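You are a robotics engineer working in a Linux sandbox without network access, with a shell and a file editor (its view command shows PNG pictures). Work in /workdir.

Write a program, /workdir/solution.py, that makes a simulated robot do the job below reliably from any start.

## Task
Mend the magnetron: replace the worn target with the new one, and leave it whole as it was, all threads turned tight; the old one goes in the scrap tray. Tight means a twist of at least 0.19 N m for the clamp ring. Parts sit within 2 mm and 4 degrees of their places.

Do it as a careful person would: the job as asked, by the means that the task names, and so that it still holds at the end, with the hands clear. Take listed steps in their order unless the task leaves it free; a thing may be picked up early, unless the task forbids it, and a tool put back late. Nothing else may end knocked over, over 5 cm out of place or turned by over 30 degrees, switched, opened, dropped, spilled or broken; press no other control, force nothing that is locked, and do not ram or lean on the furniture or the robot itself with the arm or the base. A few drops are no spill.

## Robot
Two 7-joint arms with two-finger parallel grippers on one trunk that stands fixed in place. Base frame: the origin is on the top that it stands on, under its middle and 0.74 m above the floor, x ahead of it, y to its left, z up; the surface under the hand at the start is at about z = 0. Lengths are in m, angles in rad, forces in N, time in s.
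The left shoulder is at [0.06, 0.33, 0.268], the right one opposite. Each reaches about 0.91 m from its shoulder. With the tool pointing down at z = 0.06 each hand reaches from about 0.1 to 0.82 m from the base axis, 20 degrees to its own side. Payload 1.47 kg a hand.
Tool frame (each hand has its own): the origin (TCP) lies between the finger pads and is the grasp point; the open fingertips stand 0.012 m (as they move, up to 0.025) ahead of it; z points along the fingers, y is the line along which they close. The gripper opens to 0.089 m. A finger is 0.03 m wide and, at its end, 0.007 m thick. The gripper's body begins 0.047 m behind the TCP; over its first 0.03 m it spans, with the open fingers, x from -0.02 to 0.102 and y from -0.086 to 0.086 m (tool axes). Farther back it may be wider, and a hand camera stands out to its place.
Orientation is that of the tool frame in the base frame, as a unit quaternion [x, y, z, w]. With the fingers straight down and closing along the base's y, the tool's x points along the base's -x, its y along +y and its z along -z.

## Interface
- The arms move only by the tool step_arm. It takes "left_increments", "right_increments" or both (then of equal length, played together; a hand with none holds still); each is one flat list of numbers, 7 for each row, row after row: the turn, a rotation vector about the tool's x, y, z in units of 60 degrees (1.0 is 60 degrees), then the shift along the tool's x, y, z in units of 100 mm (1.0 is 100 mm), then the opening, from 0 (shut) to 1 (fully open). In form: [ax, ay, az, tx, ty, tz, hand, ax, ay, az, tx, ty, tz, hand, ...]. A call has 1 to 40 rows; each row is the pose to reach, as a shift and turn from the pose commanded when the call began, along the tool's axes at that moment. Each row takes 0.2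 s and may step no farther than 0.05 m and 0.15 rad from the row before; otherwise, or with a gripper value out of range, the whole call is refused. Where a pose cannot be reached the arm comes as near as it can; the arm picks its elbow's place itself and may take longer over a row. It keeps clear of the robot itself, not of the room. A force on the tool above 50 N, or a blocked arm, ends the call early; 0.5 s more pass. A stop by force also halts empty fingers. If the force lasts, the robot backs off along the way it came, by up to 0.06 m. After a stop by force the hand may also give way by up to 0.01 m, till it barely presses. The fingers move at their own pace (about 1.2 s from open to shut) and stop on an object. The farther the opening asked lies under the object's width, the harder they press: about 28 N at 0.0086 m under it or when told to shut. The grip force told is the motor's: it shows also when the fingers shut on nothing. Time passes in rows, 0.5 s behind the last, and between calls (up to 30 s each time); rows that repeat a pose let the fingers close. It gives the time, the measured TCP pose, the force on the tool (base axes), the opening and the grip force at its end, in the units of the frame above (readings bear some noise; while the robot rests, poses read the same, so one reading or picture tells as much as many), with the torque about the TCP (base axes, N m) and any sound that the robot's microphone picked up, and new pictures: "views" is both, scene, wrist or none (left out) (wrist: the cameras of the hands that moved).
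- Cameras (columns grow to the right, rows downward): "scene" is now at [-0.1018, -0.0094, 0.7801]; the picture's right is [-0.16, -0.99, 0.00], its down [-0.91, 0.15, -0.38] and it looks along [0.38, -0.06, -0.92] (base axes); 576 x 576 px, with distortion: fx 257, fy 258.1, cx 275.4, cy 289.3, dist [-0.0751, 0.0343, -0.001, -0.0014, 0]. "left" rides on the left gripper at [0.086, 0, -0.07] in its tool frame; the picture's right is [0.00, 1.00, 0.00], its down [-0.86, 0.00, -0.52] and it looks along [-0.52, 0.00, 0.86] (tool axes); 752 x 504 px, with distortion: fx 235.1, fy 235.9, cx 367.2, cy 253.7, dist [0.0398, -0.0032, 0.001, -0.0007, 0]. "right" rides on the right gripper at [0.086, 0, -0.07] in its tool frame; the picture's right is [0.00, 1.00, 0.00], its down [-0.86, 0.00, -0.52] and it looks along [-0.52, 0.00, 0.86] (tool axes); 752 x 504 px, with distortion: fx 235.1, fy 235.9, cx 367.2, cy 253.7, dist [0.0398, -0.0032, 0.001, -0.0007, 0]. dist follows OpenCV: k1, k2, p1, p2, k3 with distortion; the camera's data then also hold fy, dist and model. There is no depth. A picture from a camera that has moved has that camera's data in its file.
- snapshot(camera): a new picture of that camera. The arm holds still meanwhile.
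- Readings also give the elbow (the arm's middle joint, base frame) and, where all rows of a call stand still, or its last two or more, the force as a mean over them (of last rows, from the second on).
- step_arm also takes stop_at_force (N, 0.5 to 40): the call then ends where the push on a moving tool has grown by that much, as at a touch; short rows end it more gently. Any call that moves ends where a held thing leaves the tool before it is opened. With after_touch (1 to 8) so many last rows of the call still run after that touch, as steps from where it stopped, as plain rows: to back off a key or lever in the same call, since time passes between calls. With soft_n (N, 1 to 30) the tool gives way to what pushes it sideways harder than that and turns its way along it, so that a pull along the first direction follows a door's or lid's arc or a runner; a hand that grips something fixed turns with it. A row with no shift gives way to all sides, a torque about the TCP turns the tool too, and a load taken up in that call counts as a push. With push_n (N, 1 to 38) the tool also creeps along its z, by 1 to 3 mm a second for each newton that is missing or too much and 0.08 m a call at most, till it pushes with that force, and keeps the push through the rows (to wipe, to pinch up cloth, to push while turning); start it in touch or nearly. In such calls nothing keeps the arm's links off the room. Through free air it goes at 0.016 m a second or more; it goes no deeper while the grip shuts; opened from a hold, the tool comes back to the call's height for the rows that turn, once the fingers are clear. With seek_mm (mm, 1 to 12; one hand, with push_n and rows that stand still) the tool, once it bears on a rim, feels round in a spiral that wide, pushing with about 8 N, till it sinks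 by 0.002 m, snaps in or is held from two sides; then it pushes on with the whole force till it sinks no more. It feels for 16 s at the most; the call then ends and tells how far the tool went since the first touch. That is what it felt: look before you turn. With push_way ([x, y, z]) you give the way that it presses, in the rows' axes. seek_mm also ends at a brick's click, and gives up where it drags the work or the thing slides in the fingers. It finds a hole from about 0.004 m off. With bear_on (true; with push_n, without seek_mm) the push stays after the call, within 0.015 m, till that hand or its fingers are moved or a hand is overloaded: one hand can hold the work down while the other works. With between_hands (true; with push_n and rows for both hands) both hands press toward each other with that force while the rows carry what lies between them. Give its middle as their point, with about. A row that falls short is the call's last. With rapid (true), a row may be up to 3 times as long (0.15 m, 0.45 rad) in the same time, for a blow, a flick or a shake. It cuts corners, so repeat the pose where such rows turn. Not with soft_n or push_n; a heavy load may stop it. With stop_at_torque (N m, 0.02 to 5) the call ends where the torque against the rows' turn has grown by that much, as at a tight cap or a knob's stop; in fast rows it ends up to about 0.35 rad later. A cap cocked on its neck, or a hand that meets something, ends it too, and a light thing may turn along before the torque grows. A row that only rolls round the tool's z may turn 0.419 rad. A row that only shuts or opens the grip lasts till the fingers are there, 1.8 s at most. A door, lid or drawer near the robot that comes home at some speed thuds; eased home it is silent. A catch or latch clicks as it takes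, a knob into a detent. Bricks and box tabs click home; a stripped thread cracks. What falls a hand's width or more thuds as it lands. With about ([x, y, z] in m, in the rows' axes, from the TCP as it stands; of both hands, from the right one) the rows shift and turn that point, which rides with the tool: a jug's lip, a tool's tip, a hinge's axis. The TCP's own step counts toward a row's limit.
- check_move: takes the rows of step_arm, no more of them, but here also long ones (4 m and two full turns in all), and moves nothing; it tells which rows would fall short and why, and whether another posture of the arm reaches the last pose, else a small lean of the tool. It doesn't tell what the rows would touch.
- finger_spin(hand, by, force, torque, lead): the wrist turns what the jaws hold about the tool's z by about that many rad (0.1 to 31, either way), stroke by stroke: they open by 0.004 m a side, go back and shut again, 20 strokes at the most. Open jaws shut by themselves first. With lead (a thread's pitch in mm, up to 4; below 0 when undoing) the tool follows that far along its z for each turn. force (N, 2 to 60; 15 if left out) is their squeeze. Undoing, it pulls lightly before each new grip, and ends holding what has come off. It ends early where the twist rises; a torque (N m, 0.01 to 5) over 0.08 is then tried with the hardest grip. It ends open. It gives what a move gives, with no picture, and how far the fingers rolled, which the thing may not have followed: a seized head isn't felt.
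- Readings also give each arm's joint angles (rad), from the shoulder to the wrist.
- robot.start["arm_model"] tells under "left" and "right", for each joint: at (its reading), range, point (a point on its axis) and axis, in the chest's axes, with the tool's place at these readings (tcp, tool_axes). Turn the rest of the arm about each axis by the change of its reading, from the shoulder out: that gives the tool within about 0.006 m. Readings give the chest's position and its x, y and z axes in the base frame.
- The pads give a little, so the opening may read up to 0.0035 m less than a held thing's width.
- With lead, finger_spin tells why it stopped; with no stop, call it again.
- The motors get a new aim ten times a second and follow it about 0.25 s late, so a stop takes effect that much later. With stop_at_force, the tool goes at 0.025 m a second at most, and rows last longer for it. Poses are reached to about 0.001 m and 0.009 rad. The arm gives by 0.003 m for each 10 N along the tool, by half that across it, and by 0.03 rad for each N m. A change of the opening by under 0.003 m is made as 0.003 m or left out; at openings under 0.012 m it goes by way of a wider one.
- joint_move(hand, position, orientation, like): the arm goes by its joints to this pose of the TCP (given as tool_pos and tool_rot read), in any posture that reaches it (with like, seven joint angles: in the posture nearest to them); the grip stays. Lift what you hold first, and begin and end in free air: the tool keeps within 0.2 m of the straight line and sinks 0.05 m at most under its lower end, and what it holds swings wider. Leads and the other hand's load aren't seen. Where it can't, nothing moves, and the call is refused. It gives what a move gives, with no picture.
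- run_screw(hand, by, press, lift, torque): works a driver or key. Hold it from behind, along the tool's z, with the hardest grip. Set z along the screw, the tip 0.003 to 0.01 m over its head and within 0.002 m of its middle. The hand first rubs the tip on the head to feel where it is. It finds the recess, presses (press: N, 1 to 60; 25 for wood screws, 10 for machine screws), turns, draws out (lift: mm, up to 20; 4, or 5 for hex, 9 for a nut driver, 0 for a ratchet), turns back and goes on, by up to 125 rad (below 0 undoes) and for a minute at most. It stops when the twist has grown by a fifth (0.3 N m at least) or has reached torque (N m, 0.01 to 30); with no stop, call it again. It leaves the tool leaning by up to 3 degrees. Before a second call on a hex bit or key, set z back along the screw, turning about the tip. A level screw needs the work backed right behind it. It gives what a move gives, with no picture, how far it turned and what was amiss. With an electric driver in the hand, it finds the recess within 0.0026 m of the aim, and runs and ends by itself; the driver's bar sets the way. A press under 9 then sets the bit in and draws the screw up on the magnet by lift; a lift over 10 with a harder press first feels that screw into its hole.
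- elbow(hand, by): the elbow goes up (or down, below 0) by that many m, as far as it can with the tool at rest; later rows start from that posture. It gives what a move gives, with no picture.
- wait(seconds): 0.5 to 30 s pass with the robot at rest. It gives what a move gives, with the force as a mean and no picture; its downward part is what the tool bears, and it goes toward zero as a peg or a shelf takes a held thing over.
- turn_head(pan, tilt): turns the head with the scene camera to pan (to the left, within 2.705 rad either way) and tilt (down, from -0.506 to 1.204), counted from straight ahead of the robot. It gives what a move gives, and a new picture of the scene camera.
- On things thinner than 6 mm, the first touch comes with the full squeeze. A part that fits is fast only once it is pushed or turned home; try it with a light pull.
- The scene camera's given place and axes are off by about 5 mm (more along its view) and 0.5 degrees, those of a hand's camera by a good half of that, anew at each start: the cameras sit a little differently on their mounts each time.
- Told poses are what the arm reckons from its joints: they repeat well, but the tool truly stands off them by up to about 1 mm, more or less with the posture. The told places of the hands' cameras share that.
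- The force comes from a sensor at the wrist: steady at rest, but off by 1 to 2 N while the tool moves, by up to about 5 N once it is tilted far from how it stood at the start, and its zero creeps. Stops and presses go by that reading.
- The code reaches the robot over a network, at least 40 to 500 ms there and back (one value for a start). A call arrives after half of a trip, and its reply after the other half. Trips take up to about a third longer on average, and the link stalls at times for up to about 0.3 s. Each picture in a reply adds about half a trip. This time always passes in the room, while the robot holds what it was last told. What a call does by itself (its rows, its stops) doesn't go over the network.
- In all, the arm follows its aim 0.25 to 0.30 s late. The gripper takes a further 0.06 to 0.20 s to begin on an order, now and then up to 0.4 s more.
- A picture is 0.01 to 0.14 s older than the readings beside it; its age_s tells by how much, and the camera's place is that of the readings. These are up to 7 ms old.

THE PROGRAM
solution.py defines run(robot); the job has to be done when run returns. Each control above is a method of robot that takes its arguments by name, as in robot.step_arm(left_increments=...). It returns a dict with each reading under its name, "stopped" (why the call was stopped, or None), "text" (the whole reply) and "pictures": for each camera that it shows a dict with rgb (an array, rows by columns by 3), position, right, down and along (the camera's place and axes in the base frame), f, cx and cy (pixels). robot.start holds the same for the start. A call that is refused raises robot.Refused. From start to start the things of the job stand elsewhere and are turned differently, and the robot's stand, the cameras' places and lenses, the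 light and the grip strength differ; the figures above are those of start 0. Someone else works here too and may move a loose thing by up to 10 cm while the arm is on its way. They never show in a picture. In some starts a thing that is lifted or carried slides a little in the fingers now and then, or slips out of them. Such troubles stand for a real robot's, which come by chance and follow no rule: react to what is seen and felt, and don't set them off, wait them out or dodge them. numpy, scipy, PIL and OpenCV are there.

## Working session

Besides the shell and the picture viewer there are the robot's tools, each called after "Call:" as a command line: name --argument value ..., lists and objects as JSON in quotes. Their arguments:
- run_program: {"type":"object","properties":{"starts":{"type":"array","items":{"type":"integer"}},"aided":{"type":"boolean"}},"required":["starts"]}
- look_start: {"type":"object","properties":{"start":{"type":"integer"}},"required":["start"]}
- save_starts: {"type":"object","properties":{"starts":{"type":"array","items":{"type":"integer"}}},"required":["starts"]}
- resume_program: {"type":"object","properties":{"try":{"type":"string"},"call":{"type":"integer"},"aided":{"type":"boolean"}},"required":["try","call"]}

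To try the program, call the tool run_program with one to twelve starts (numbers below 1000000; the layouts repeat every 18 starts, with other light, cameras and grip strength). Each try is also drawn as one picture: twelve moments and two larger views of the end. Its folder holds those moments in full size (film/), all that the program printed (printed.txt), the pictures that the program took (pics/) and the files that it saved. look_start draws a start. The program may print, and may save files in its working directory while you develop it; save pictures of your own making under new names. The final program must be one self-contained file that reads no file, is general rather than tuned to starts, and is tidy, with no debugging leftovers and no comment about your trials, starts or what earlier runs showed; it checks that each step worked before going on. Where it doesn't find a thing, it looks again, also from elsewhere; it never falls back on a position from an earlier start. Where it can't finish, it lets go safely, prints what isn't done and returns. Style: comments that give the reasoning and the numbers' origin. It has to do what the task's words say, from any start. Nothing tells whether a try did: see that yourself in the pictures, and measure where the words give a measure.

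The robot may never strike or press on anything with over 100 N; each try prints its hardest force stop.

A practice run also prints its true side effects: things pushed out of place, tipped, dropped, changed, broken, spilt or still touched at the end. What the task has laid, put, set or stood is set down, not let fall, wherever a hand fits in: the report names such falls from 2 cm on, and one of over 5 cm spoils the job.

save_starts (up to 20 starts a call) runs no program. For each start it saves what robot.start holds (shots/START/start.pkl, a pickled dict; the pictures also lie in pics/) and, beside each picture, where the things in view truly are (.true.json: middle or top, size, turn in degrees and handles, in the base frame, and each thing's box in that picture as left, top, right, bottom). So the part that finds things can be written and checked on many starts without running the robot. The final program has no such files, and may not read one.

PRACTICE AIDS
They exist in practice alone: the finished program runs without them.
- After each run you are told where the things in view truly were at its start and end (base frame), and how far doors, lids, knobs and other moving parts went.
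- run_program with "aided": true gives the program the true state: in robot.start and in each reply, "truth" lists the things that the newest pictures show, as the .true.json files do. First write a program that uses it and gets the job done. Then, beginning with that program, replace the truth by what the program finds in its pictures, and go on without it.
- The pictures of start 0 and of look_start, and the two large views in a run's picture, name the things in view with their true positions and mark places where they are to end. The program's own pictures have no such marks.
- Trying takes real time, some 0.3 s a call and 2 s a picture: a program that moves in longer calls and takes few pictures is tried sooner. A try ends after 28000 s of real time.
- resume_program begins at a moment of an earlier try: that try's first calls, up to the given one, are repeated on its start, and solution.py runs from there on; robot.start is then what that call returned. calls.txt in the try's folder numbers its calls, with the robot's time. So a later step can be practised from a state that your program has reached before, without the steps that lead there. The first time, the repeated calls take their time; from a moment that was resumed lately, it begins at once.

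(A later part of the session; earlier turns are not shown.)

View /workdir/runs/041_start7019/film.png

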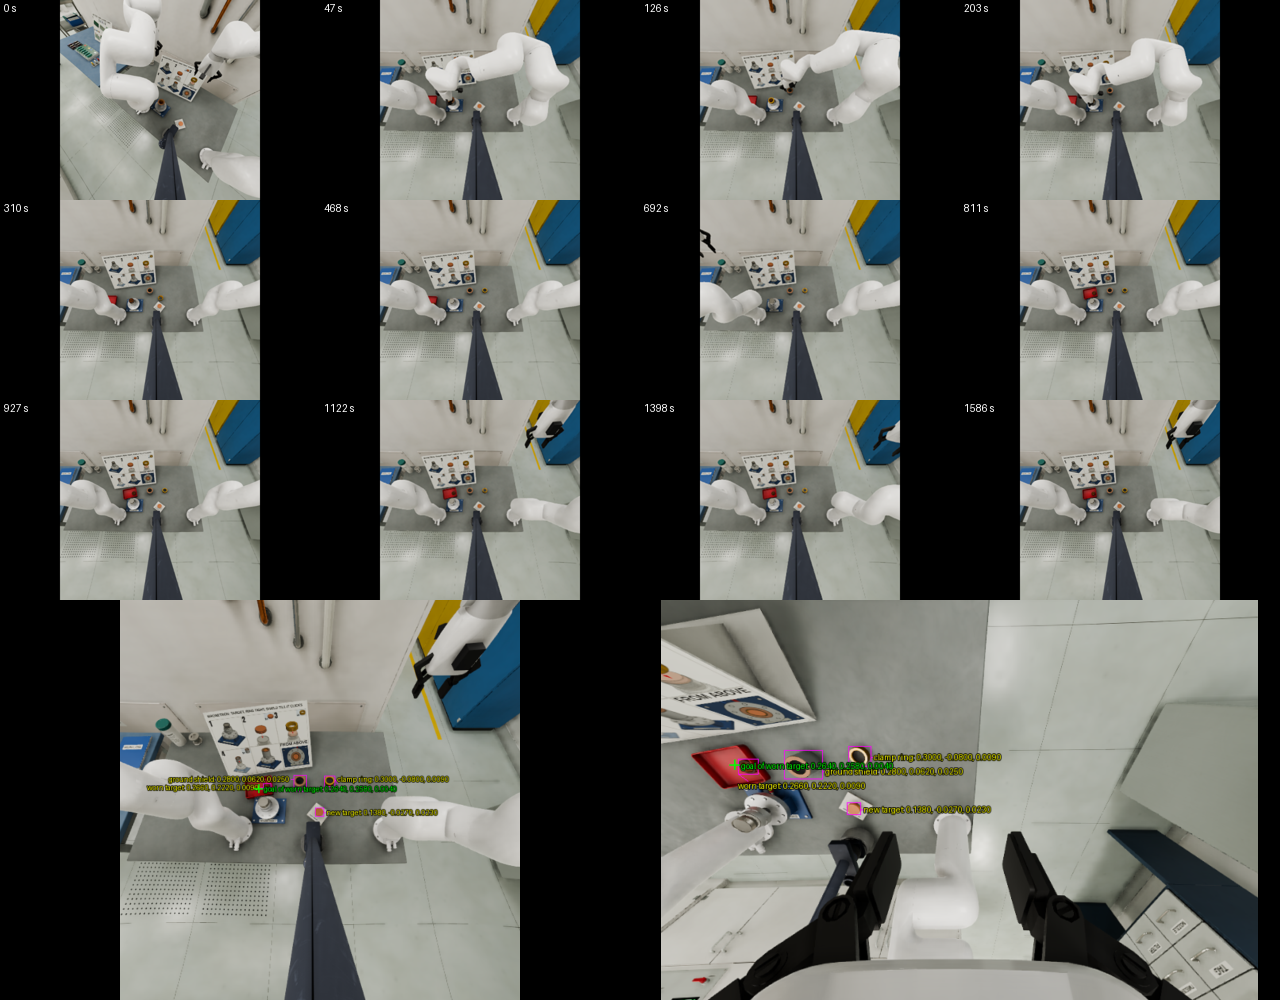

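```bash
cd /workdir && for s in 7003 7010; do echo "#### $s"; cat runs/041_start$s/printed.txt | tail -32 | cut -c1-200; grep -nE "TROUBLE|==|tray|FAULT|sight|guesses|plan" runs/041_start$s/log.txt | cut -c1-250 | tail -70; done
```

```text
#### 7003
  File "solution.py", line 1691, in run
    job.work()
    ~~~~~~~~^^
  File "solution.py", line 1655, in work
    self.step()
    ~~~~~~~~~^^
  File "solution.py", line 1618, in step
    self.search(lost[0])
    ~~~~~~~~~~~^^^^^^^^^
  File "solution.py", line 1047, in search
    if view and self.recognise(part, view):
                ~~~~~~~~~~~~~~^^^^^^^^^^^^
  File "solution.py", line 1068, in recognise
    fit = identify(view, part, axes, floors)
  File "solution.py", line 450, in identify
    rough = match(view, part, part.place, 0.02, axes, floors)[:6]
            ~~~~~^^^^^^^^^^^^^^^^^^^^^^^^^^^^^^^^^^^^^^^^^^^^
  File "solution.py", line 379, in match
    found = [max((best_place(axis, floor) for floor in floors), key=lambda fit: fit.score) for axis in axes]
             ~~~^^^^^^^^^^^^^^^^^^^^^^^^^^^^^^^^^^^^^^^^^^^^^^^^^^^^^^^^^^^^^^^^^^^^^^^^^^
  File "solution.py", line 379, in <genexpr>
    found = [max((best_place(axis, floor) for floor in floors), key=lambda fit: fit.score) for axis in axes]
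                  ~~~~~~~~~~^^^^^^^^^^^^^
  File "solution.py", line 372, in best_place
    edges = np.nan_to_num(view.sample(view.edges, places[:, None] + points))
                          ~~~~~~~~~~~^^^^^^^^^^^^^^^^^^^^^^^^^^^^^^^^^^^^^^
  File "solution.py", line 250, in sample
    values = cv2.remap(image, grid, None, cv2.INTER_LINEAR, borderValue=(np.nan,) * 4)
cv2.error: OpenCV(4.12.0) /io/opencv/modules/imgproc/src/imgwarp.cpp:1703: error: (-215:Assertion failed) !_map1.empty() in function 'remap'

Stopped: OpenCV(4.12.0) /io/opencv/modules/imgproc/src/imgwarp.cpp:1703: error: (-215:Assertion failed) !_map1.empty() in function 'remap'
. Not done: scrapping the worn target, fitting the new target, tightening the clamp ring on it, pressing the shield home.
1:== [('shield', 'mh'), ('clamp ring', 'mh'), ('worn target', 'm'), ('new target', '')]
15:tray 0.9838328957557678 [0.19 0.44 0.  ] 0.0 TRUE@-6 [0.19, 0.44, 0.011] yaw -90.0 tilt 0
40:axis by sight [149.1 200.4   0. ]
65:== [('shield', 'mh'), ('clamp ring', 'mh'), ('worn target', 'm'), ('new target', '')]
72:FAULT shield at [240.8  60.2 137.2]
74:!! TROUBLE Lost('the shield slipped out of the fingers') TRUE@0 [0.309, 0.215, 0.029] yaw -137.0 tilt 90
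80:== [('shield', 'l'), ('clamp ring', 'mh'), ('worn target', 'm'), ('new target', '')]
87:   guesses [([234.9, 154.9, 25.0], 0.45, -1), ([267.5, 178.0, 29.0], 0.44, 0), ([272.8, 169.5, 29.0], 0.43, 0), ([258.7, 178.4, 29.0], 0.36, 0)] TRUE@0 [0.24, 0.15, 0.029] yaw 40.0 tilt 90
#### 7010
  File "solution.py", line 1691, in run
    job.work()
    ~~~~~~~~^^
  File "solution.py", line 1655, in work
    self.step()
    ~~~~~~~~~^^
  File "solution.py", line 1618, in step
    self.search(lost[0])
    ~~~~~~~~~~~^^^^^^^^^
  File "solution.py", line 1047, in search
    if view and self.recognise(part, view):
                ~~~~~~~~~~~~~~^^^^^^^^^^^^
  File "solution.py", line 1068, in recognise
    fit = identify(view, part, axes, floors)
  File "solution.py", line 450, in identify
    rough = match(view, part, part.place, 0.02, axes, floors)[:6]
            ~~~~~^^^^^^^^^^^^^^^^^^^^^^^^^^^^^^^^^^^^^^^^^^^^
  File "solution.py", line 379, in match
    found = [max((best_place(axis, floor) for floor in floors), key=lambda fit: fit.score) for axis in axes]
             ~~~^^^^^^^^^^^^^^^^^^^^^^^^^^^^^^^^^^^^^^^^^^^^^^^^^^^^^^^^^^^^^^^^^^^^^^^^^^
  File "solution.py", line 379, in <genexpr>
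    found = [max((best_place(axis, floor) for floor in floors), key=lambda fit: fit.score) for axis in axes]
                  ~~~~~~~~~~^^^^^^^^^^^^^
  File "solution.py", line 372, in best_place
    edges = np.nan_to_num(view.sample(view.edges, places[:, None] + points))
                          ~~~~~~~~~~~^^^^^^^^^^^^^^^^^^^^^^^^^^^^^^^^^^^^^^
  File "solution.py", line 250, in sample
    values = cv2.remap(image, grid, None, cv2.INTER_LINEAR, borderValue=(np.nan,) * 4)
cv2.error: OpenCV(4.12.0) /io/opencv/modules/imgproc/src/imgwarp.cpp:1703: error: (-215:Assertion failed) !_map1.empty() in function 'remap'

Stopped: OpenCV(4.12.0) /io/opencv/modules/imgproc/src/imgwarp.cpp:1703: error: (-215:Assertion failed) !_map1.empty() in function 'remap'
. Not done: pressing the shield home.
2213:   sight shield 0.35 [207.  -33.2  33.1] tilt 156 to 115 TRUE@0 [0.21, -0.031, 0.036] yaw 124.0 tilt 148
2214:   guesses [([345.0, -462.8, 29.0], 0.28, 0), ([-93.9, -56.6, 29.0], 0.27, 0), ([158.6, -29.6, 29.0], 0.27, 0), ([224.5, -69.0, 29.0], 0.27, 0), ([221.7, 8.0, 29.0], 0.27, 0), ([131.9, 151.9, 29.0], 0.25, 0)] TRUE@0 [0.21, -0.031, 0.036] yaw 124
2227:   sight shield 0.35 [ 332.6 -451.8   35.5] tilt 81 to 173 TRUE@0 [0.21, -0.031, 0.036] yaw 124.0 tilt 148
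2228:   guesses [([188.9, -422.7, 29.0], 0.33, 0), ([243.0, -123.0, 25.0], 0.32, -1), ([359.0, -391.8, 29.0], 0.28, 0), ([-93.9, -56.6, 29.0], 0.27, 0), ([158.6, -29.6, 29.0], 0.27, 0), ([224.5, -69.0, 29.0], 0.27, 0)] TRUE@0 [0.21, -0.031, 0.036] ya
2243:   guesses [([188.9, -422.7, 29.0], 0.33, 0), ([243.0, -123.0, 25.0], 0.32, -1), ([359.0, -391.8, 29.0], 0.28, 0), ([-93.9, -56.6, 29.0], 0.27, 0), ([158.6, -29.6, 29.0], 0.27, 0), ([224.5, -69.0, 29.0], 0.27, 0)] TRUE@0 [0.21, -0.031, 0.036] ya
2276:   sight shield 0.21 [ 197.2 -444.1   42.5] tilt 90 to 179 TRUE@0 [0.21, -0.031, 0.036] yaw 124.0 tilt 148
2277:   guesses [([243.0, -123.0, 25.0], 0.32, -1), ([-21.5, -138.5, 25.0], 0.31, -1), ([-22.5, -139.6, 25.0], 0.31, -1), ([-20.6, -140.6, 25.0], 0.3, -1), ([-19.2, -140.8, 25.0], 0.29, -1), ([359.0, -391.8, 29.0], 0.28, 0)] TRUE@0 [0.21, -0.031, 0.0
2290:   sight shield 0.21 [ 237.6 -146.6   35.8] tilt 108 to 43 TRUE@0 [0.21, -0.031, 0.036] yaw 124.0 tilt 148
2291:   guesses [([-21.5, -138.5, 25.0], 0.31, -1), ([-22.5, -139.6, 25.0], 0.31, -1), ([-20.6, -140.6, 25.0], 0.3, -1), ([155.7, -4.4, 29.0], 0.29, 0), ([-19.2, -140.8, 25.0], 0.29, -1), ([359.0, -391.8, 29.0], 0.28, 0)] TRUE@0 [0.21, -0.031, 0.036]
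2300:   guesses [([-21.5, -138.5, 25.0], 0.31, -1), ([-22.5, -139.6, 25.0], 0.31, -1), ([-20.6, -140.6, 25.0], 0.3, -1), ([155.7, -4.4, 29.0], 0.29, 0), ([-19.2, -140.8, 25.0], 0.29, -1), ([359.0, -391.8, 29.0], 0.28, 0)] TRUE@0 [0.21, -0.031, 0.036]
2309:   sight shield 0.39 [ -14.  -141.5   59.7] tilt 119 to -0 TRUE@0 [0.21, -0.031, 0.036] yaw 124.0 tilt 148
2310:   guesses [([155.7, -4.4, 29.0], 0.29, 0), ([359.0, -391.8, 29.0], 0.28, 0), ([-93.9, -56.6, 29.0], 0.27, 0), ([158.6, -29.6, 29.0], 0.27, 0), ([224.5, -69.0, 29.0], 0.27, 0), ([155.9, -23.4, 29.0], 0.27, 0)] TRUE@0 [0.21, -0.031, 0.036] yaw 12
2319:   sight shield 0.22 [141.9  10.9  42.9] tilt 88 to -164 TRUE@0 [0.21, -0.031, 0.036] yaw 124.0 tilt 148
2320:   guesses [([104.4, 175.1, 29.0], 0.32, 0), ([112.4, 163.4, 29.0], 0.3, 0), ([359.0, -391.8, 29.0], 0.28, 0), ([-93.9, -56.6, 29.0], 0.27, 0), ([158.6, -29.6, 29.0], 0.27, 0), ([224.5, -69.0, 29.0], 0.27, 0)] TRUE@0 [0.21, -0.031, 0.036] yaw 12
2329:   guesses [([104.4, 175.1, 29.0], 0.32, 0), ([112.4, 163.4, 29.0], 0.3, 0), ([359.0, -391.8, 29.0], 0.28, 0), ([-93.9, -56.6, 29.0], 0.27, 0), ([158.6, -29.6, 29.0], 0.27, 0), ([224.5, -69.0, 29.0], 0.27, 0)] TRUE@0 [0.21, -0.031, 0.036] yaw 12
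2338:   sight shield 0.36 [ 342.6 -400.3   50.5] tilt 86 to 167 TRUE@0 [0.21, -0.031, 0.036] yaw 124.0 tilt 148
2339:   guesses [([104.4, 175.1, 29.0], 0.32, 0), ([112.4, 163.4, 29.0], 0.3, 0), ([279.1, -468.6, 29.0], 0.27, 0), ([-93.9, -56.6, 29.0], 0.27, 0), ([158.6, -29.6, 29.0], 0.27, 0), ([224.5, -69.0, 29.0], 0.27, 0)] TRUE@0 [0.21, -0.031, 0.036] yaw 12
2352:   sight shield 0.42 [ 261.4 -458.7   34.1] tilt 83 to 107 TRUE@0 [0.21, -0.031, 0.036] yaw 124.0 tilt 148
2353:   guesses [([104.4, 175.1, 29.0], 0.32, 0), ([102.7, -512.0, 29.0], 0.31, 0), ([112.4, 163.4, 29.0], 0.3, 0), ([105.4, -511.1, 29.0], 0.3, 0), ([-37.1, -368.6, 25.0], 0.3, -1), ([254.6, -344.0, 29.0], 0.28, 0)] TRUE@0 [0.21, -0.031, 0.036] yaw 
2366:!! TROUBLE Trouble('the shield is nowhere in sight') 
2372:== [('shield', 'la'), ('clamp ring', 'mh'), ('worn target', 'h'), ('new target', 'mh')]
2379:   guesses [([219.6, -43.9, 25.0], 0.33, -1), ([220.1, -44.0, 25.0], 0.33, -1)] TRUE@0 [0.21, -0.031, 0.036] yaw 124.0 tilt 148
2387:   sight shield 0.34 [208.1 -28.7  33.9] tilt 99 to -141 TRUE@0 [0.21, -0.031, 0.036] yaw 124.0 tilt 148
2388:   guesses [([46.7, -89.5, 29.0], 0.28, 0), ([158.6, -29.6, 29.0], 0.27, 0)] TRUE@0 [0.21, -0.031, 0.036] yaw 124.0 tilt 148
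2397:   sight shield 0.25 [ 34.  -81.5  49.1] tilt 139 to -88 TRUE@0 [0.21, -0.031, 0.036] yaw 124.0 tilt 148
2398:   guesses [([-95.6, -56.5, 29.0], 0.29, 0), ([158.6, -29.6, 29.0], 0.27, 0)] TRUE@0 [0.21, -0.031, 0.036] yaw 124.0 tilt 148
2411:   guesses [([373.6, -246.7, 29.0], 0.31, 0), ([-95.6, -56.5, 29.0], 0.29, 0), ([378.4, -228.3, 29.0], 0.28, 0), ([158.6, -29.6, 29.0], 0.27, 0), ([220.1, 13.4, 29.0], 0.26, 0)] TRUE@0 [0.21, -0.031, 0.036] yaw 124.0 tilt 148
2424:   sight shield 0.34 [ 367.5 -261.1   40. ] tilt 87 to 164 TRUE@0 [0.21, -0.031, 0.036] yaw 124.0 tilt 148
2425:   guesses [([-95.6, -56.5, 29.0], 0.29, 0), ([470.2, -65.6, 29.0], 0.28, 0), ([378.4, -228.3, 29.0], 0.28, 0), ([158.6, -29.6, 29.0], 0.27, 0), ([416.7, -77.1, 29.0], 0.27, 0), ([471.1, -65.8, 29.0], 0.27, 0)] TRUE@0 [0.21, -0.031, 0.036] yaw 1
2478:   guesses [([470.2, -65.6, 29.0], 0.28, 0), ([378.4, -228.3, 29.0], 0.28, 0), ([158.6, -29.6, 29.0], 0.27, 0), ([416.7, -77.1, 29.0], 0.27, 0), ([471.1, -65.8, 29.0], 0.27, 0), ([220.1, 13.4, 29.0], 0.26, 0)] TRUE@0 [0.21, -0.031, 0.036] yaw 12
2493:   guesses [([470.2, -65.6, 29.0], 0.28, 0), ([378.4, -228.3, 29.0], 0.28, 0), ([158.6, -29.6, 29.0], 0.27, 0), ([416.7, -77.1, 29.0], 0.27, 0), ([471.1, -65.8, 29.0], 0.27, 0), ([220.1, 13.4, 29.0], 0.26, 0)] TRUE@0 [0.21, -0.031, 0.036] yaw 12
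2502:   sight shield 0.35 [480.  -67.4  27. ] tilt 92 to 83 TRUE@0 [0.21, -0.031, 0.036] yaw 124.0 tilt 148
2503:   guesses [([378.4, -228.3, 29.0], 0.28, 0), ([158.6, -29.6, 29.0], 0.27, 0), ([416.7, -77.1, 29.0], 0.27, 0), ([220.1, 13.4, 29.0], 0.26, 0), ([225.5, -67.1, 29.0], 0.26, 0), ([361.5, -325.1, 29.0], 0.25, 0)] TRUE@0 [0.21, -0.031, 0.036] yaw 1
2513:   sight shield 0.34 [ 369.  -244.7   28.7] tilt 88 to 161 TRUE@0 [0.21, -0.031, 0.036] yaw 124.0 tilt 148
2514:   guesses [([453.4, -106.2, 29.0], 0.27, 0), ([158.6, -29.6, 29.0], 0.27, 0), ([422.2, -56.2, 29.0], 0.27, 0), ([416.7, -77.1, 29.0], 0.27, 0), ([220.1, 13.4, 29.0], 0.26, 0), ([225.5, -67.1, 29.0], 0.26, 0)] TRUE@0 [0.21, -0.031, 0.036] yaw 12
2523:   guesses [([453.4, -106.2, 29.0], 0.27, 0), ([158.6, -29.6, 29.0], 0.27, 0), ([422.2, -56.2, 29.0], 0.27, 0), ([416.7, -77.1, 29.0], 0.27, 0), ([220.1, 13.4, 29.0], 0.26, 0), ([225.5, -67.1, 29.0], 0.26, 0)] TRUE@0 [0.21, -0.031, 0.036] yaw 12
2532:   sight shield 0.33 [ 436.8 -109.3   36. ] tilt 114 to -22 TRUE@0 [0.21, -0.031, 0.036] yaw 124.0 tilt 148
2533:   guesses [([158.6, -29.6, 29.0], 0.27, 0), ([422.2, -56.2, 29.0], 0.27, 0), ([416.7, -77.1, 29.0], 0.27, 0), ([220.1, 13.4, 29.0], 0.26, 0), ([225.5, -67.1, 29.0], 0.26, 0), ([361.5, -325.1, 29.0], 0.25, 0)] TRUE@0 [0.21, -0.031, 0.036] yaw 12
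2542:   sight shield 0.27 [175.1 -45.7  34. ] tilt 89 to -165 TRUE@0 [0.21, -0.031, 0.036] yaw 124.0 tilt 148
2543:   guesses [([422.2, -56.2, 29.0], 0.27, 0), ([416.7, -77.1, 29.0], 0.27, 0), ([220.1, 13.4, 29.0], 0.26, 0), ([225.5, -67.1, 29.0], 0.26, 0), ([361.5, -325.1, 29.0], 0.25, 0), ([245.8, -112.3, 25.0], 0.25, -1)] TRUE@0 [0.21, -0.031, 0.036] yaw 
2552:   guesses [([422.2, -56.2, 29.0], 0.27, 0), ([416.7, -77.1, 29.0], 0.27, 0), ([220.1, 13.4, 29.0], 0.26, 0), ([225.5, -67.1, 29.0], 0.26, 0), ([361.5, -325.1, 29.0], 0.25, 0), ([245.8, -112.3, 25.0], 0.25, -1)] TRUE@0 [0.21, -0.031, 0.036] yaw 
2561:   sight shield 0.31 [460.2 -73.4  90.9] tilt 108 to 66 TRUE@0 [0.21, -0.031, 0.036] yaw 124.0 tilt 148
2562:   guesses [([341.3, -132.4, 29.0], 0.34, 0), ([342.1, -132.4, 29.0], 0.32, 0), ([450.4, 50.8, 29.0], 0.28, 0), ([416.7, -77.1, 29.0], 0.27, 0), ([220.1, 13.4, 29.0], 0.26, 0), ([225.5, -67.1, 29.0], 0.26, 0)] TRUE@0 [0.21, -0.031, 0.036] yaw 12
2571:   sight shield 0.33 [ 365.  -158.    21.4] tilt 86 to 178 TRUE@0 [0.21, -0.031, 0.036] yaw 124.0 tilt 148
2572:   guesses [([147.1, -17.5, 29.0], 0.39, 0), ([144.1, -16.3, 29.0], 0.38, 0), ([303.8, 15.7, 29.0], 0.29, 0), ([450.4, 50.8, 29.0], 0.28, 0), ([416.7, -77.1, 29.0], 0.27, 0), ([220.1, 13.4, 29.0], 0.26, 0)] TRUE@0 [0.21, -0.031, 0.036] yaw 124.0
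2581:!! TROUBLE Trouble('the shield is nowhere in sight') 
2587:== [('shield', 'la'), ('clamp ring', 'mh'), ('worn target', 'h'), ('new target', 'mh')]
2594:   guesses [([219.6, -43.9, 25.0], 0.33, -1), ([220.1, -44.0, 25.0], 0.33, -1)] TRUE@0 [0.21, -0.031, 0.036] yaw 124.0 tilt 148
2602:   sight shield 0.35 [205.4 -27.   30.8] tilt 97 to -140 TRUE@0 [0.21, -0.031, 0.036] yaw 124.0 tilt 148
2603:   guesses [([56.0, -89.4, 29.0], 0.34, 0), ([158.6, -29.6, 29.0], 0.26, 0), ([194.2, -34.6, 29.0], 0.25, 0)] TRUE@0 [0.21, -0.031, 0.036] yaw 124.0 tilt 148
2612:   sight shield 0.23 [ 44.6 -80.2  53.5] tilt 142 to -64 TRUE@0 [0.21, -0.031, 0.036] yaw 124.0 tilt 148
2613:   guesses [([158.6, -29.6, 29.0], 0.26, 0), ([194.2, -34.6, 29.0], 0.25, 0)] TRUE@0 [0.21, -0.031, 0.036] yaw 124.0 tilt 148
2622:   guesses [([161.7, -15.3, 29.0], 0.35, 0), ([161.8, -27.9, 29.0], 0.35, 0), ([371.2, -278.3, 29.0], 0.27, 0), ([360.9, -308.5, 29.0], 0.27, 0), ([158.6, -29.6, 29.0], 0.26, 0), ([194.2, -34.6, 29.0], 0.25, 0)] TRUE@0 [0.21, -0.031, 0.036] yaw 
2631:   sight shield 0.38 [191.5 -38.2  45.2] tilt 115 to -91 TRUE@0 [0.21, -0.031, 0.036] yaw 124.0 tilt 148
2632:   guesses [([115.8, 158.0, 29.0], 0.31, 0), ([371.2, -278.3, 29.0], 0.27, 0), ([360.9, -308.5, 29.0], 0.27, 0), ([194.2, -34.6, 29.0], 0.25, 0)] TRUE@0 [0.21, -0.031, 0.036] yaw 124.0 tilt 148
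2641:   sight shield 0.39 [ 377.9 -265.5   40.1] tilt 86 to 152 TRUE@0 [0.21, -0.031, 0.036] yaw 124.0 tilt 148
2642:   guesses [([115.8, 158.0, 29.0], 0.31, 0), ([414.6, -106.3, 29.0], 0.28, 0), ([214.7, -60.4, 25.0], 0.28, -1), ([360.9, -308.5, 29.0], 0.27, 0), ([414.3, -104.7, 29.0], 0.26, 0), ([470.3, -80.7, 29.0], 0.26, 0)] TRUE@0 [0.21, -0.031, 0.036] ya
2651:   guesses [([115.8, 158.0, 29.0], 0.31, 0), ([414.6, -106.3, 29.0], 0.28, 0), ([214.7, -60.4, 25.0], 0.28, -1), ([360.9, -308.5, 29.0], 0.27, 0), ([414.3, -104.7, 29.0], 0.26, 0), ([470.3, -80.7, 29.0], 0.26, 0)] TRUE@0 [0.21, -0.031, 0.036] ya
2660:   sight shield 0.47 [ 420.7 -109.2   29.8] tilt 97 to -86 TRUE@0 [0.21, -0.031, 0.036] yaw 124.0 tilt 148
2661:   guesses [([115.8, 158.0, 29.0], 0.31, 0), ([214.7, -60.4, 25.0], 0.28, -1), ([360.9, -308.5, 29.0], 0.27, 0), ([470.3, -80.7, 29.0], 0.26, 0), ([192.2, -22.1, 29.0], 0.25, 0), ([194.2, -34.6, 29.0], 0.25, 0)] TRUE@0 [0.21, -0.031, 0.036] yaw 
2671:   sight shield 0.35 [200.8 -42.8  37.4] tilt 137 to 179 TRUE@0 [0.21, -0.031, 0.036] yaw 124.0 tilt 148
2672:   guesses [([115.8, 158.0, 29.0], 0.31, 0), ([46.6, -105.0, 29.0], 0.28, 0), ([360.9, -308.5, 29.0], 0.27, 0), ([470.3, -80.7, 29.0], 0.26, 0), ([192.2, -22.1, 29.0], 0.25, 0), ([194.2, -34.6, 29.0], 0.25, 0)] TRUE@0 [0.21, -0.031, 0.036] yaw 1
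2681:   guesses [([115.8, 158.0, 29.0], 0.31, 0), ([46.6, -105.0, 29.0], 0.28, 0), ([360.9, -308.5, 29.0], 0.27, 0), ([470.3, -80.7, 29.0], 0.26, 0), ([192.2, -22.1, 29.0], 0.25, 0), ([194.2, -34.6, 29.0], 0.25, 0)] TRUE@0 [0.21, -0.031, 0.036] yaw 1
2690:   sight shield 0.25 [  41.5 -108.1   35. ] tilt 135 to -64 TRUE@0 [0.21, -0.031, 0.036] yaw 124.0 tilt 148
2691:   guesses [([115.8, 158.0, 29.0], 0.31, 0), ([360.9, -308.5, 29.0], 0.27, 0), ([470.3, -80.7, 29.0], 0.26, 0), ([192.2, -22.1, 29.0], 0.25, 0), ([194.2, -34.6, 29.0], 0.25, 0), ([189.3, -18.4, 29.0], 0.25, 0)] TRUE@0 [0.21, -0.031, 0.036] yaw 1
2700:   sight shield 0.41 [ 367.5 -311.2   41.1] tilt 94 to 167 TRUE@0 [0.21, -0.031, 0.036] yaw 124.0 tilt 148
2701:   guesses [([115.8, 158.0, 29.0], 0.31, 0), ([369.5, -294.4, 29.0], 0.27, 0), ([470.3, -80.7, 29.0], 0.26, 0), ([192.2, -22.1, 29.0], 0.25, 0), ([194.2, -34.6, 29.0], 0.25, 0), ([188.8, -263.9, 29.0], 0.25, 0)] TRUE@0 [0.21, -0.031, 0.036] yaw 
2712:   guesses [([115.8, 158.0, 29.0], 0.31, 0), ([369.5, -294.4, 29.0], 0.27, 0), ([470.3, -80.7, 29.0], 0.26, 0), ([192.2, -22.1, 29.0], 0.25, 0), ([194.2, -34.6, 29.0], 0.25, 0), ([188.8, -263.9, 29.0], 0.25, 0)] TRUE@0 [0.21, -0.031, 0.036] yaw 
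2721:   sight shield 0.36 [ 369.  -286.2   55.4] tilt 87 to 166 TRUE@0 [0.21, -0.031, 0.036] yaw 124.0 tilt 148
2722:   guesses [([115.8, 158.0, 29.0], 0.31, 0), ([227.4, -261.8, 29.0], 0.3, 0), ([413.4, -122.4, 29.0], 0.28, 0), ([467.8, -101.9, 29.0], 0.27, 0), ([470.3, -80.7, 29.0], 0.26, 0), ([192.2, -22.1, 29.0], 0.25, 0)] TRUE@0 [0.21, -0.031, 0.036] yaw 
```

View /workdir/runs/041_start7010/film.png

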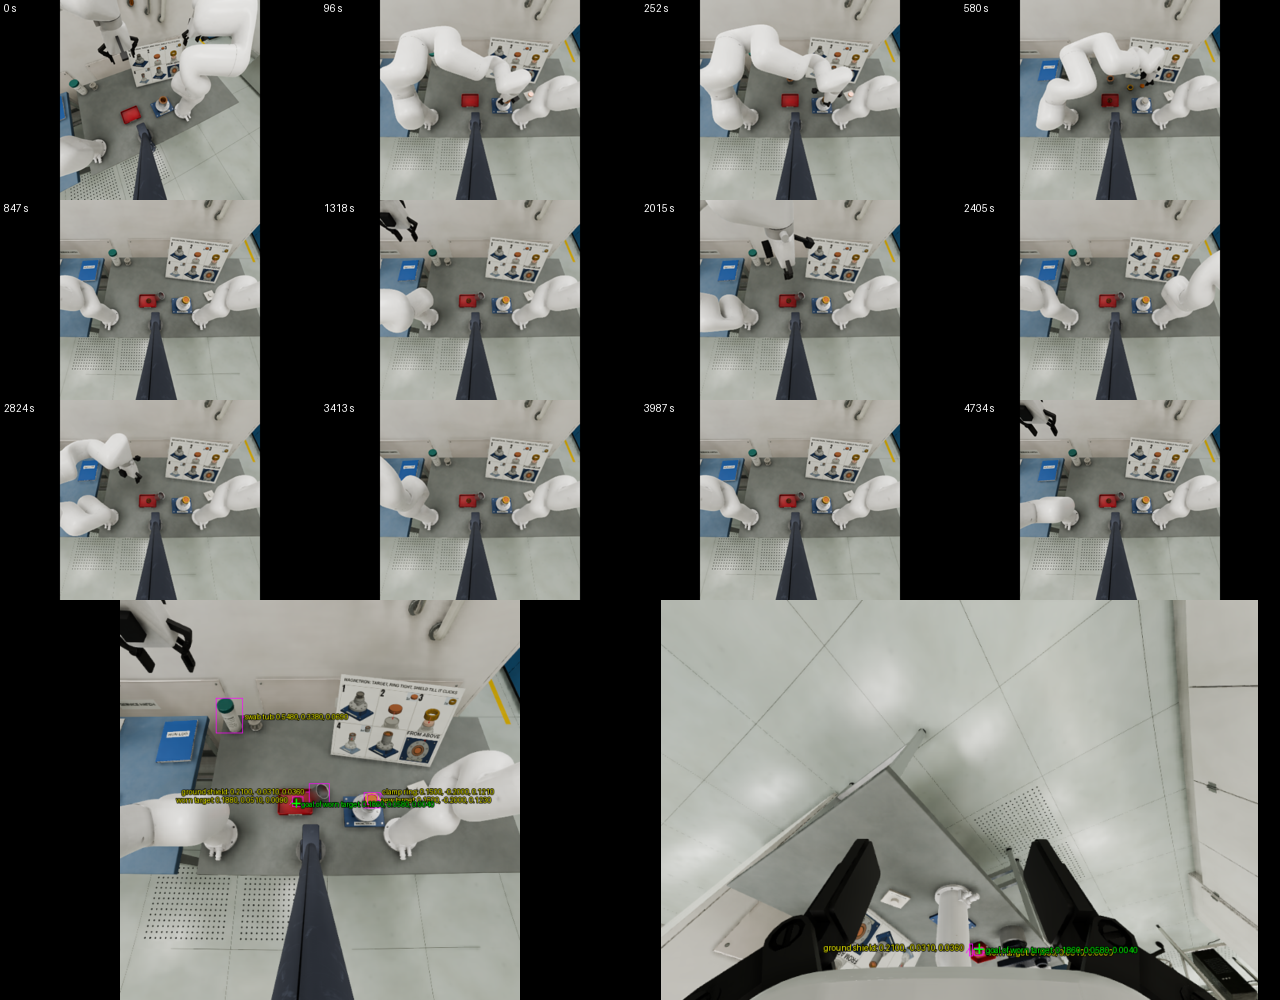

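```bash
cd /workdir && grep -nE "TROUBLE|==|tray|FAULT|sight|plan" runs/041_start7010/log.txt | cut -c1-200 | awk -F: '$1<1200' | tail -70; cat dev/dbg.py; cat dev/t_rest.py
```

```text
246:tray 0.8740707635879517 [0.194 0.04  0.   ] 0.0 TRUE@0 [0.19, 0.04, 0.011] yaw -90.0 tilt 0
254:   sight worn target 0.85 [190.3  43.4   7. ] tilt 3 to 177 TRUE@0 [0.19, 0.043, 0.009] yaw -45.0 tilt 0
256:tray 0.8802722692489624 [0.194 0.04  0.   ] 0.0 TRUE@0 [0.19, 0.04, 0.011] yaw -90.0 tilt 0
257:== [('shield', ''), ('clamp ring', ''), ('worn target', 'h'), ('new target', '')]
258:!! TROUBLE Trouble('the new target is out of reach') 
264:== [('shield', ''), ('clamp ring', ''), ('worn target', 'h'), ('new target', 'r')]
275:   plan right cost 0.7 [ 239.7 -432.4   46. ] [-15.   0.   0.] width 0.0374 True
279:   sight new target 0.98 [ 236.  -433.2   24.8] tilt 1 to -97 TRUE@0 [0.236, -0.433, 0.023] yaw -70.0 tilt 0
283:   sight new target 0.81 [ 234.8 -432.9   22.8] tilt 2 to -77 TRUE@0 [0.236, -0.433, 0.023] yaw -70.0 tilt 0
295:   sight new target 0.95 [ 319.8 -219.5    4.2] tilt 4 to 45 TRUE@0 [0.321, -0.219, 0.005] yaw -10.0 tilt 0
296:== [('shield', ''), ('clamp ring', ''), ('worn target', 'h'), ('new target', '')]
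307:   plan left cost 0.7 [ 319.6 -219.7   26.8] [-60.   0.   0.] width 0.0374 True
311:   sight new target 0.93 [ 321.8 -219.1    3.8] tilt 3 to -62 TRUE@0 [0.321, -0.219, 0.005] yaw -10.0 tilt 0
314:   sight new target 0.83 [ 322.1 -219.7    4.3] tilt 2 to -73 TRUE@0 [0.321, -0.219, 0.005] yaw -10.0 tilt 0
320:FAULT new target at [ 212.2 -206.9  148.4]
322:!! TROUBLE Lost('the new target slipped out of the fingers') TRUE@0 [0.346, -0.195, 0.013] yaw -89.0 tilt 151
328:== [('shield', ''), ('clamp ring', ''), ('worn target', 'h'), ('new target', 'l')]
343:   sight new target 0.92 [ 352.5 -190.     1.6] tilt 4 to -66 TRUE@0 [0.352, -0.19, 0.005] yaw 101.0 tilt 180
344:== [('shield', ''), ('clamp ring', ''), ('worn target', 'h'), ('new target', 'a')]
351:   plan left cost 1.1 [ 353.6 -191.6   26.8] [-195.    0.    0.] width 0.0374 True
355:   sight new target 0.90 [ 352.5 -189.6    1.6] tilt 6 to 156 TRUE@0 [0.352, -0.19, 0.005] yaw 101.0 tilt 180
358:   sight new target 0.81 [ 351.5 -189.5    3.2] tilt 3 to 159 TRUE@0 [0.352, -0.19, 0.005] yaw 101.0 tilt 180
372:   sight new target 0.94 [ 318.5 -217.3    0.9] tilt 5 to -61 TRUE@0 [0.318, -0.218, 0.005] yaw -124.0 tilt 180
373:== [('shield', ''), ('clamp ring', ''), ('worn target', 'h'), ('new target', '')]
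380:   plan left cost 0.1 [ 319.8 -219.6   28.5] [-90.   0.   0.] width 0.0374 True
384:   sight new target 0.90 [ 318.9 -217.5    0.9] tilt 5 to -87 TRUE@0 [0.318, -0.218, 0.005] yaw -124.0 tilt 180
387:   sight new target 0.92 [ 318.9 -217.7    2.2] tilt 3 to -86 TRUE@0 [0.318, -0.218, 0.005] yaw -124.0 tilt 180
419:== [('shield', ''), ('clamp ring', ''), ('worn target', 'h'), ('new target', 'mh')]
426:   plan left cost 0.0 [ 299.4 -119.9   25.9] [-30.   0.   0.] width 0.0478 True
430:   sight clamp ring 0.88 [ 299.6 -118.9    7.8] tilt 0 to -138 TRUE@0 [0.299, -0.119, 0.009] yaw 139.0 tilt 0
433:   sight clamp ring 0.86 [ 300.  -119.2    8.7] tilt 1 to 171 TRUE@0 [0.299, -0.119, 0.009] yaw 139.0 tilt 0
522:== [('shield', ''), ('clamp ring', 'mh'), ('worn target', 'h'), ('new target', 'mh')]
529:   plan left cost 0.0 [361.2  39.5  40.9] [-30.   0.   0.] width 0.058 True
533:   sight shield 0.76 [359.8  39.4  20.9] tilt 0 to 52 TRUE@0 [0.361, 0.039, 0.025] yaw -151.0 tilt 0
536:   sight shield 0.70 [360.4  39.4  22.1] tilt 1 to 152 TRUE@0 [0.361, 0.039, 0.025] yaw -151.0 tilt 0
542:FAULT shield at [ 234.3 -104.9  154. ]
544:!! TROUBLE Lost('the shield slipped out of the fingers') TRUE@0 [0.21, -0.031, 0.036] yaw 124.0 tilt 148
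550:== [('shield', 'l'), ('clamp ring', 'mh'), ('worn target', 'h'), ('new target', 'mh')]
565:   sight shield 0.43 [207.8 -34.3  38.2] tilt 69 to -155 TRUE@0 [0.21, -0.031, 0.036] yaw 124.0 tilt 148
575:   sight shield 0.41 [ 148.5 -196.6   82. ] tilt 179 to 68 TRUE@0 [0.21, -0.031, 0.036] yaw 124.0 tilt 148
594:   sight shield 0.35 [197.  -38.9  29.3] tilt 94 to 77 TRUE@0 [0.21, -0.031, 0.036] yaw 124.0 tilt 148
632:   sight shield 0.40 [ 109.7 -343.1   38. ] tilt 62 to 161 TRUE@0 [0.21, -0.031, 0.036] yaw 124.0 tilt 148
695:   sight shield 0.38 [ -12.8 -354.2   26.6] tilt 157 to -120 TRUE@0 [0.21, -0.031, 0.036] yaw 124.0 tilt 148
711:   sight shield 0.32 [335.5 482.9  39.4] tilt 119 to 92 TRUE@0 [0.21, -0.031, 0.036] yaw 124.0 tilt 148
731:   sight shield 0.30 [323.8 361.9  35.7] tilt 107 to -90 TRUE@0 [0.21, -0.031, 0.036] yaw 124.0 tilt 148
741:   sight shield 0.49 [268.3 461.   43.3] tilt 88 to -89 TRUE@0 [0.21, -0.031, 0.036] yaw 124.0 tilt 148
769:   sight shield 0.64 [ 21.9 427.6  36.5] tilt 88 to -0 TRUE@0 [0.21, -0.031, 0.036] yaw 124.0 tilt 148
770:== [('shield', 'a'), ('clamp ring', 'mh'), ('worn target', 'h'), ('new target', 'mh')]
781:   plan left cost 1.2 [ 36.  427.5  40.6] [180. -60.  30.] width 0.058 False
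794:   plan right cost 4.8 [ 21.8 424.8  67.6] [ 90. -14. -14.] width 0.05 False
805:   plan left cost 5.0 [ 21.9 433.   66.5] [90. 29. 29.] width 0.05 True
833:   plan right cost 5.8 [ 21.8 422.2  66.5] [ 90. -29. -29.] width 0.05 False
846:   plan left cost 6.1 [ 17.  427.6  44.5] [ -0. -29. -29.] width 0.058 False
851:   plan left cost 6.2 [ 17.  427.6  44.5] [180.  29.  29.] width 0.058 False
856:   plan left cost 6.5 [ 21.9 433.   66.5] [270. -29. -29.] width 0.05 False
869:   plan right cost 7.0 [ 21.8 419.5  64.5] [ 90. -46. -46.] width 0.05 False
882:   plan left cost 7.3 [ 14.6 427.6  42.6] [ -0. -46. -46.] width 0.058 False
885:   plan left cost 7.7 [ 21.9 435.7  64.5] [270. -46. -46.] width 0.05 True
901:!! TROUBLE Lost("the shield is out of both arms' reach") TRUE@0 [0.21, -0.031, 0.036] yaw 124.0 tilt 148
907:== [('shield', 'la'), ('clamp ring', 'mh'), ('worn target', 'h'), ('new target', 'mh')]
922:   sight shield 0.39 [207.  -34.6  37.7] tilt 113 to 25 TRUE@0 [0.21, -0.031, 0.036] yaw 124.0 tilt 148
932:   sight shield 0.26 [ 33.1 -81.   47.9] tilt 139 to -90 TRUE@0 [0.21, -0.031, 0.036] yaw 124.0 tilt 148
1090:   sight shield 0.22 [174.8 -47.5  37.5] tilt 90 to -163 TRUE@0 [0.21, -0.031, 0.036] yaw 124.0 tilt 148
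1100:   sight shield 0.41 [198.3 -41.3  36.7] tilt 138 to -176 TRUE@0 [0.21, -0.031, 0.036] yaw 124.0 tilt 148
1119:   sight shield 0.13 [175.  317.1  55.2] tilt 115 to 5 TRUE@0 [0.21, -0.031, 0.036] yaw 124.0 tilt 148
1129:   sight shield 0.18 [101.  177.7  50.7] tilt 132 to -89 TRUE@0 [0.21, -0.031, 0.036] yaw 124.0 tilt 148
1160:   sight shield 0.43 [-37.7 339.4  35.7] tilt 111 to -0 TRUE@0 [0.21, -0.031, 0.036] yaw 124.0 tilt 148
1176:   sight shield 0.00 [ 156.7 -615.2   48.7] tilt 66 to 180 TRUE@0 [0.21, -0.031, 0.036] yaw 124.0 tilt 148
1192:!! TROUBLE Trouble('the shield is nowhere in sight') 
1198:== [('shield', 'la'), ('clamp ring', 'mh'), ('worn target', 'h'), ('new target', 'mh')]
np.set_printoptions(precision=4, suppress=True, linewidth=250)
FAULTS = 0
_log = open('log.txt', 'w'); _truth = {}; _calls = [0]
def log(*a): print(*a, file=_log, flush=True)
def mm(v): return (np.asarray(v)*1000).round(1)
_names = {'shield': 'ground shield'}
def true(part):
    n = getattr(part, 'name', part); t = _truth.get(_names.get(n, n))
    return t and 'TRUE@%d %s yaw %s tilt %s' % (t['call'] - _calls[0], t['centre'], t['yaw'], t.get('tilt'))
_last = {}
def dump(part, tag):
    import pickle
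    t = _truth.get(_names.get(part.name, part.name))
    if _last:
        pickle.dump(dict(_last, part=part.name, place=part.place, axis=part.axis, truth=t, tag=tag, mounted=part.mounted), open('dump_%03d.pkl' % _calls[0], 'wb'))
def debug(robot, job):
    rng = np.random.default_rng(int(abs(robot.start["left_tool_pos"][0]) * 1e6 + robot.start["pictures"]["scene"]["f"] * 100))
    left = [FAULTS]
    def fault(k):
        arm = job.arm
        if not left[0] or arm is None or arm.hold is None: return None
        key = arm.side + '_increments'; v = np.array(k[key]).reshape(-1, 7)
        pos = arm.aim.place + (v[:, 3:6] * 0.1) @ arm.aim.axes.T
        if len(v) < 5 or apart(pos[0], pos[-1]) < 0.08 or rng.random() > (0.12 if arm.hold.part.astray else 0.45): return None
        n = rng.integers(len(v) // 4, len(v) - 1); v = v[:n + 4]; v[n:, 6] = (arm.hold.width + 0.008) / OPEN
        left[0] -= 1
        log('FAULT', arm.hold.part.name, 'at', mm(pos[n]))
        return {key: v.ravel().tolist()}
    def wrap(name):
        f = getattr(robot, name)
        def g(*a, **k):
            bad = fault(k) if name == 'step_arm' else None
            r = f(*a, **(bad or k)); _calls[0] += 1
            if bad: r = dict(r, stopped='the held thing left the tool')
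            for t in r.get('truth', []): _truth[t['name']] = dict(t, call=_calls[0])
            if name in ('snapshot', 'turn_head'): log('      #%d' % _calls[0], name, k)
            return r
        setattr(robot, name, g)
    for n in ('step_arm', 'snapshot', 'check_move', 'joint_move', 'turn_head', 'wait'): wrap(n)
def show(s, r, opt):
    extra = [l[:230] for l in r['text'].split('\n') if not l.startswith(('left_', 'right_', 'chest', 'head', 'clock', 'left joints', 'right joints', 'truth'))]
    A = s.tool.axes
    t = s.hold and _truth.get(_names.get(s.hold.part.name, s.hold.part.name))
    if t and t['call'] == _calls[0]: extra.insert(0, 'HELD %s %s tilt %s' % (s.hold.part.name, mm(A.T @ (np.array(t['centre']) - s.tool.place)), t['tilt']))
    log('      #%d t=%.1f' % (_calls[0], r['clock']), s.side[0], mm(s.tool.place), 'e', mm(s.tool.place-s.pose[:3]), 'yaw %.0f' % np.degrees(np.arctan2(A[0, 1], -A[1, 1])), 'tilt', np.degrees(A[:2, 2]).round(1), 'F', s.force, 'Tz', s.twist, 'op', s.opening, r[s.side+'_gripper_force'], opt or '', 'J', np.round(r[s.side+'_joint angles'],2), 'E', mm(r[s.side+'_elbow']).round(), *extra)


import json,sys,glob,os,importlib.util,numpy as np
from PIL import Image
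np.set_printoptions(precision=1,suppress=True)
spec=importlib.util.spec_from_file_location('S','solution.py'); S=importlib.util.module_from_spec(spec); sys.modules['S']=S; spec.loader.exec_module(S)
def pic(f): return dict(json.load(open(f[:-3]+'json')),rgb=np.array(Image.open(f).convert('RGB')))
for run,true,side,lo,hi in (('037_start4004',[.236,-.4335,.023],'right',200,700),('037_start4008',[.273,-.355,.023],'right',200,480),('036_start3014',[.236,-.433,.023],'right',200,400),('036_start3018',[.273,-.355,.023],'right',190,300)):
    print(run); true=np.array(true)
    for f in sorted(glob.glob('runs/%s/pics/*_%s.png'%(run,side))):
        n=int(os.path.basename(f).split('_')[0])
        if not lo<n<hi: continue
        v=S.View(pic(f)); p=S.make_parts()[3]; p.place,p.axis=true,S.UP
        if np.linalg.norm(v.place-true)>0.3: continue
        fit=S.identify(v,p,[S.UP]+S.stances(p,24,propped=True),[0.018,0,0.012])
        print('  ',n,'dist %.0f'%(1000*np.linalg.norm(v.place-true)),'score %.2f'%fit.score,'err',1000*(fit.place-true),'tilt %.0f'%np.degrees(np.arccos(abs(fit.axis[2]))),'floor %.1f'%(1000*(fit.place[2]-p.stature(fit.axis))),'on post err',1000*(v.along(fit.place,0.023)-true))
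```

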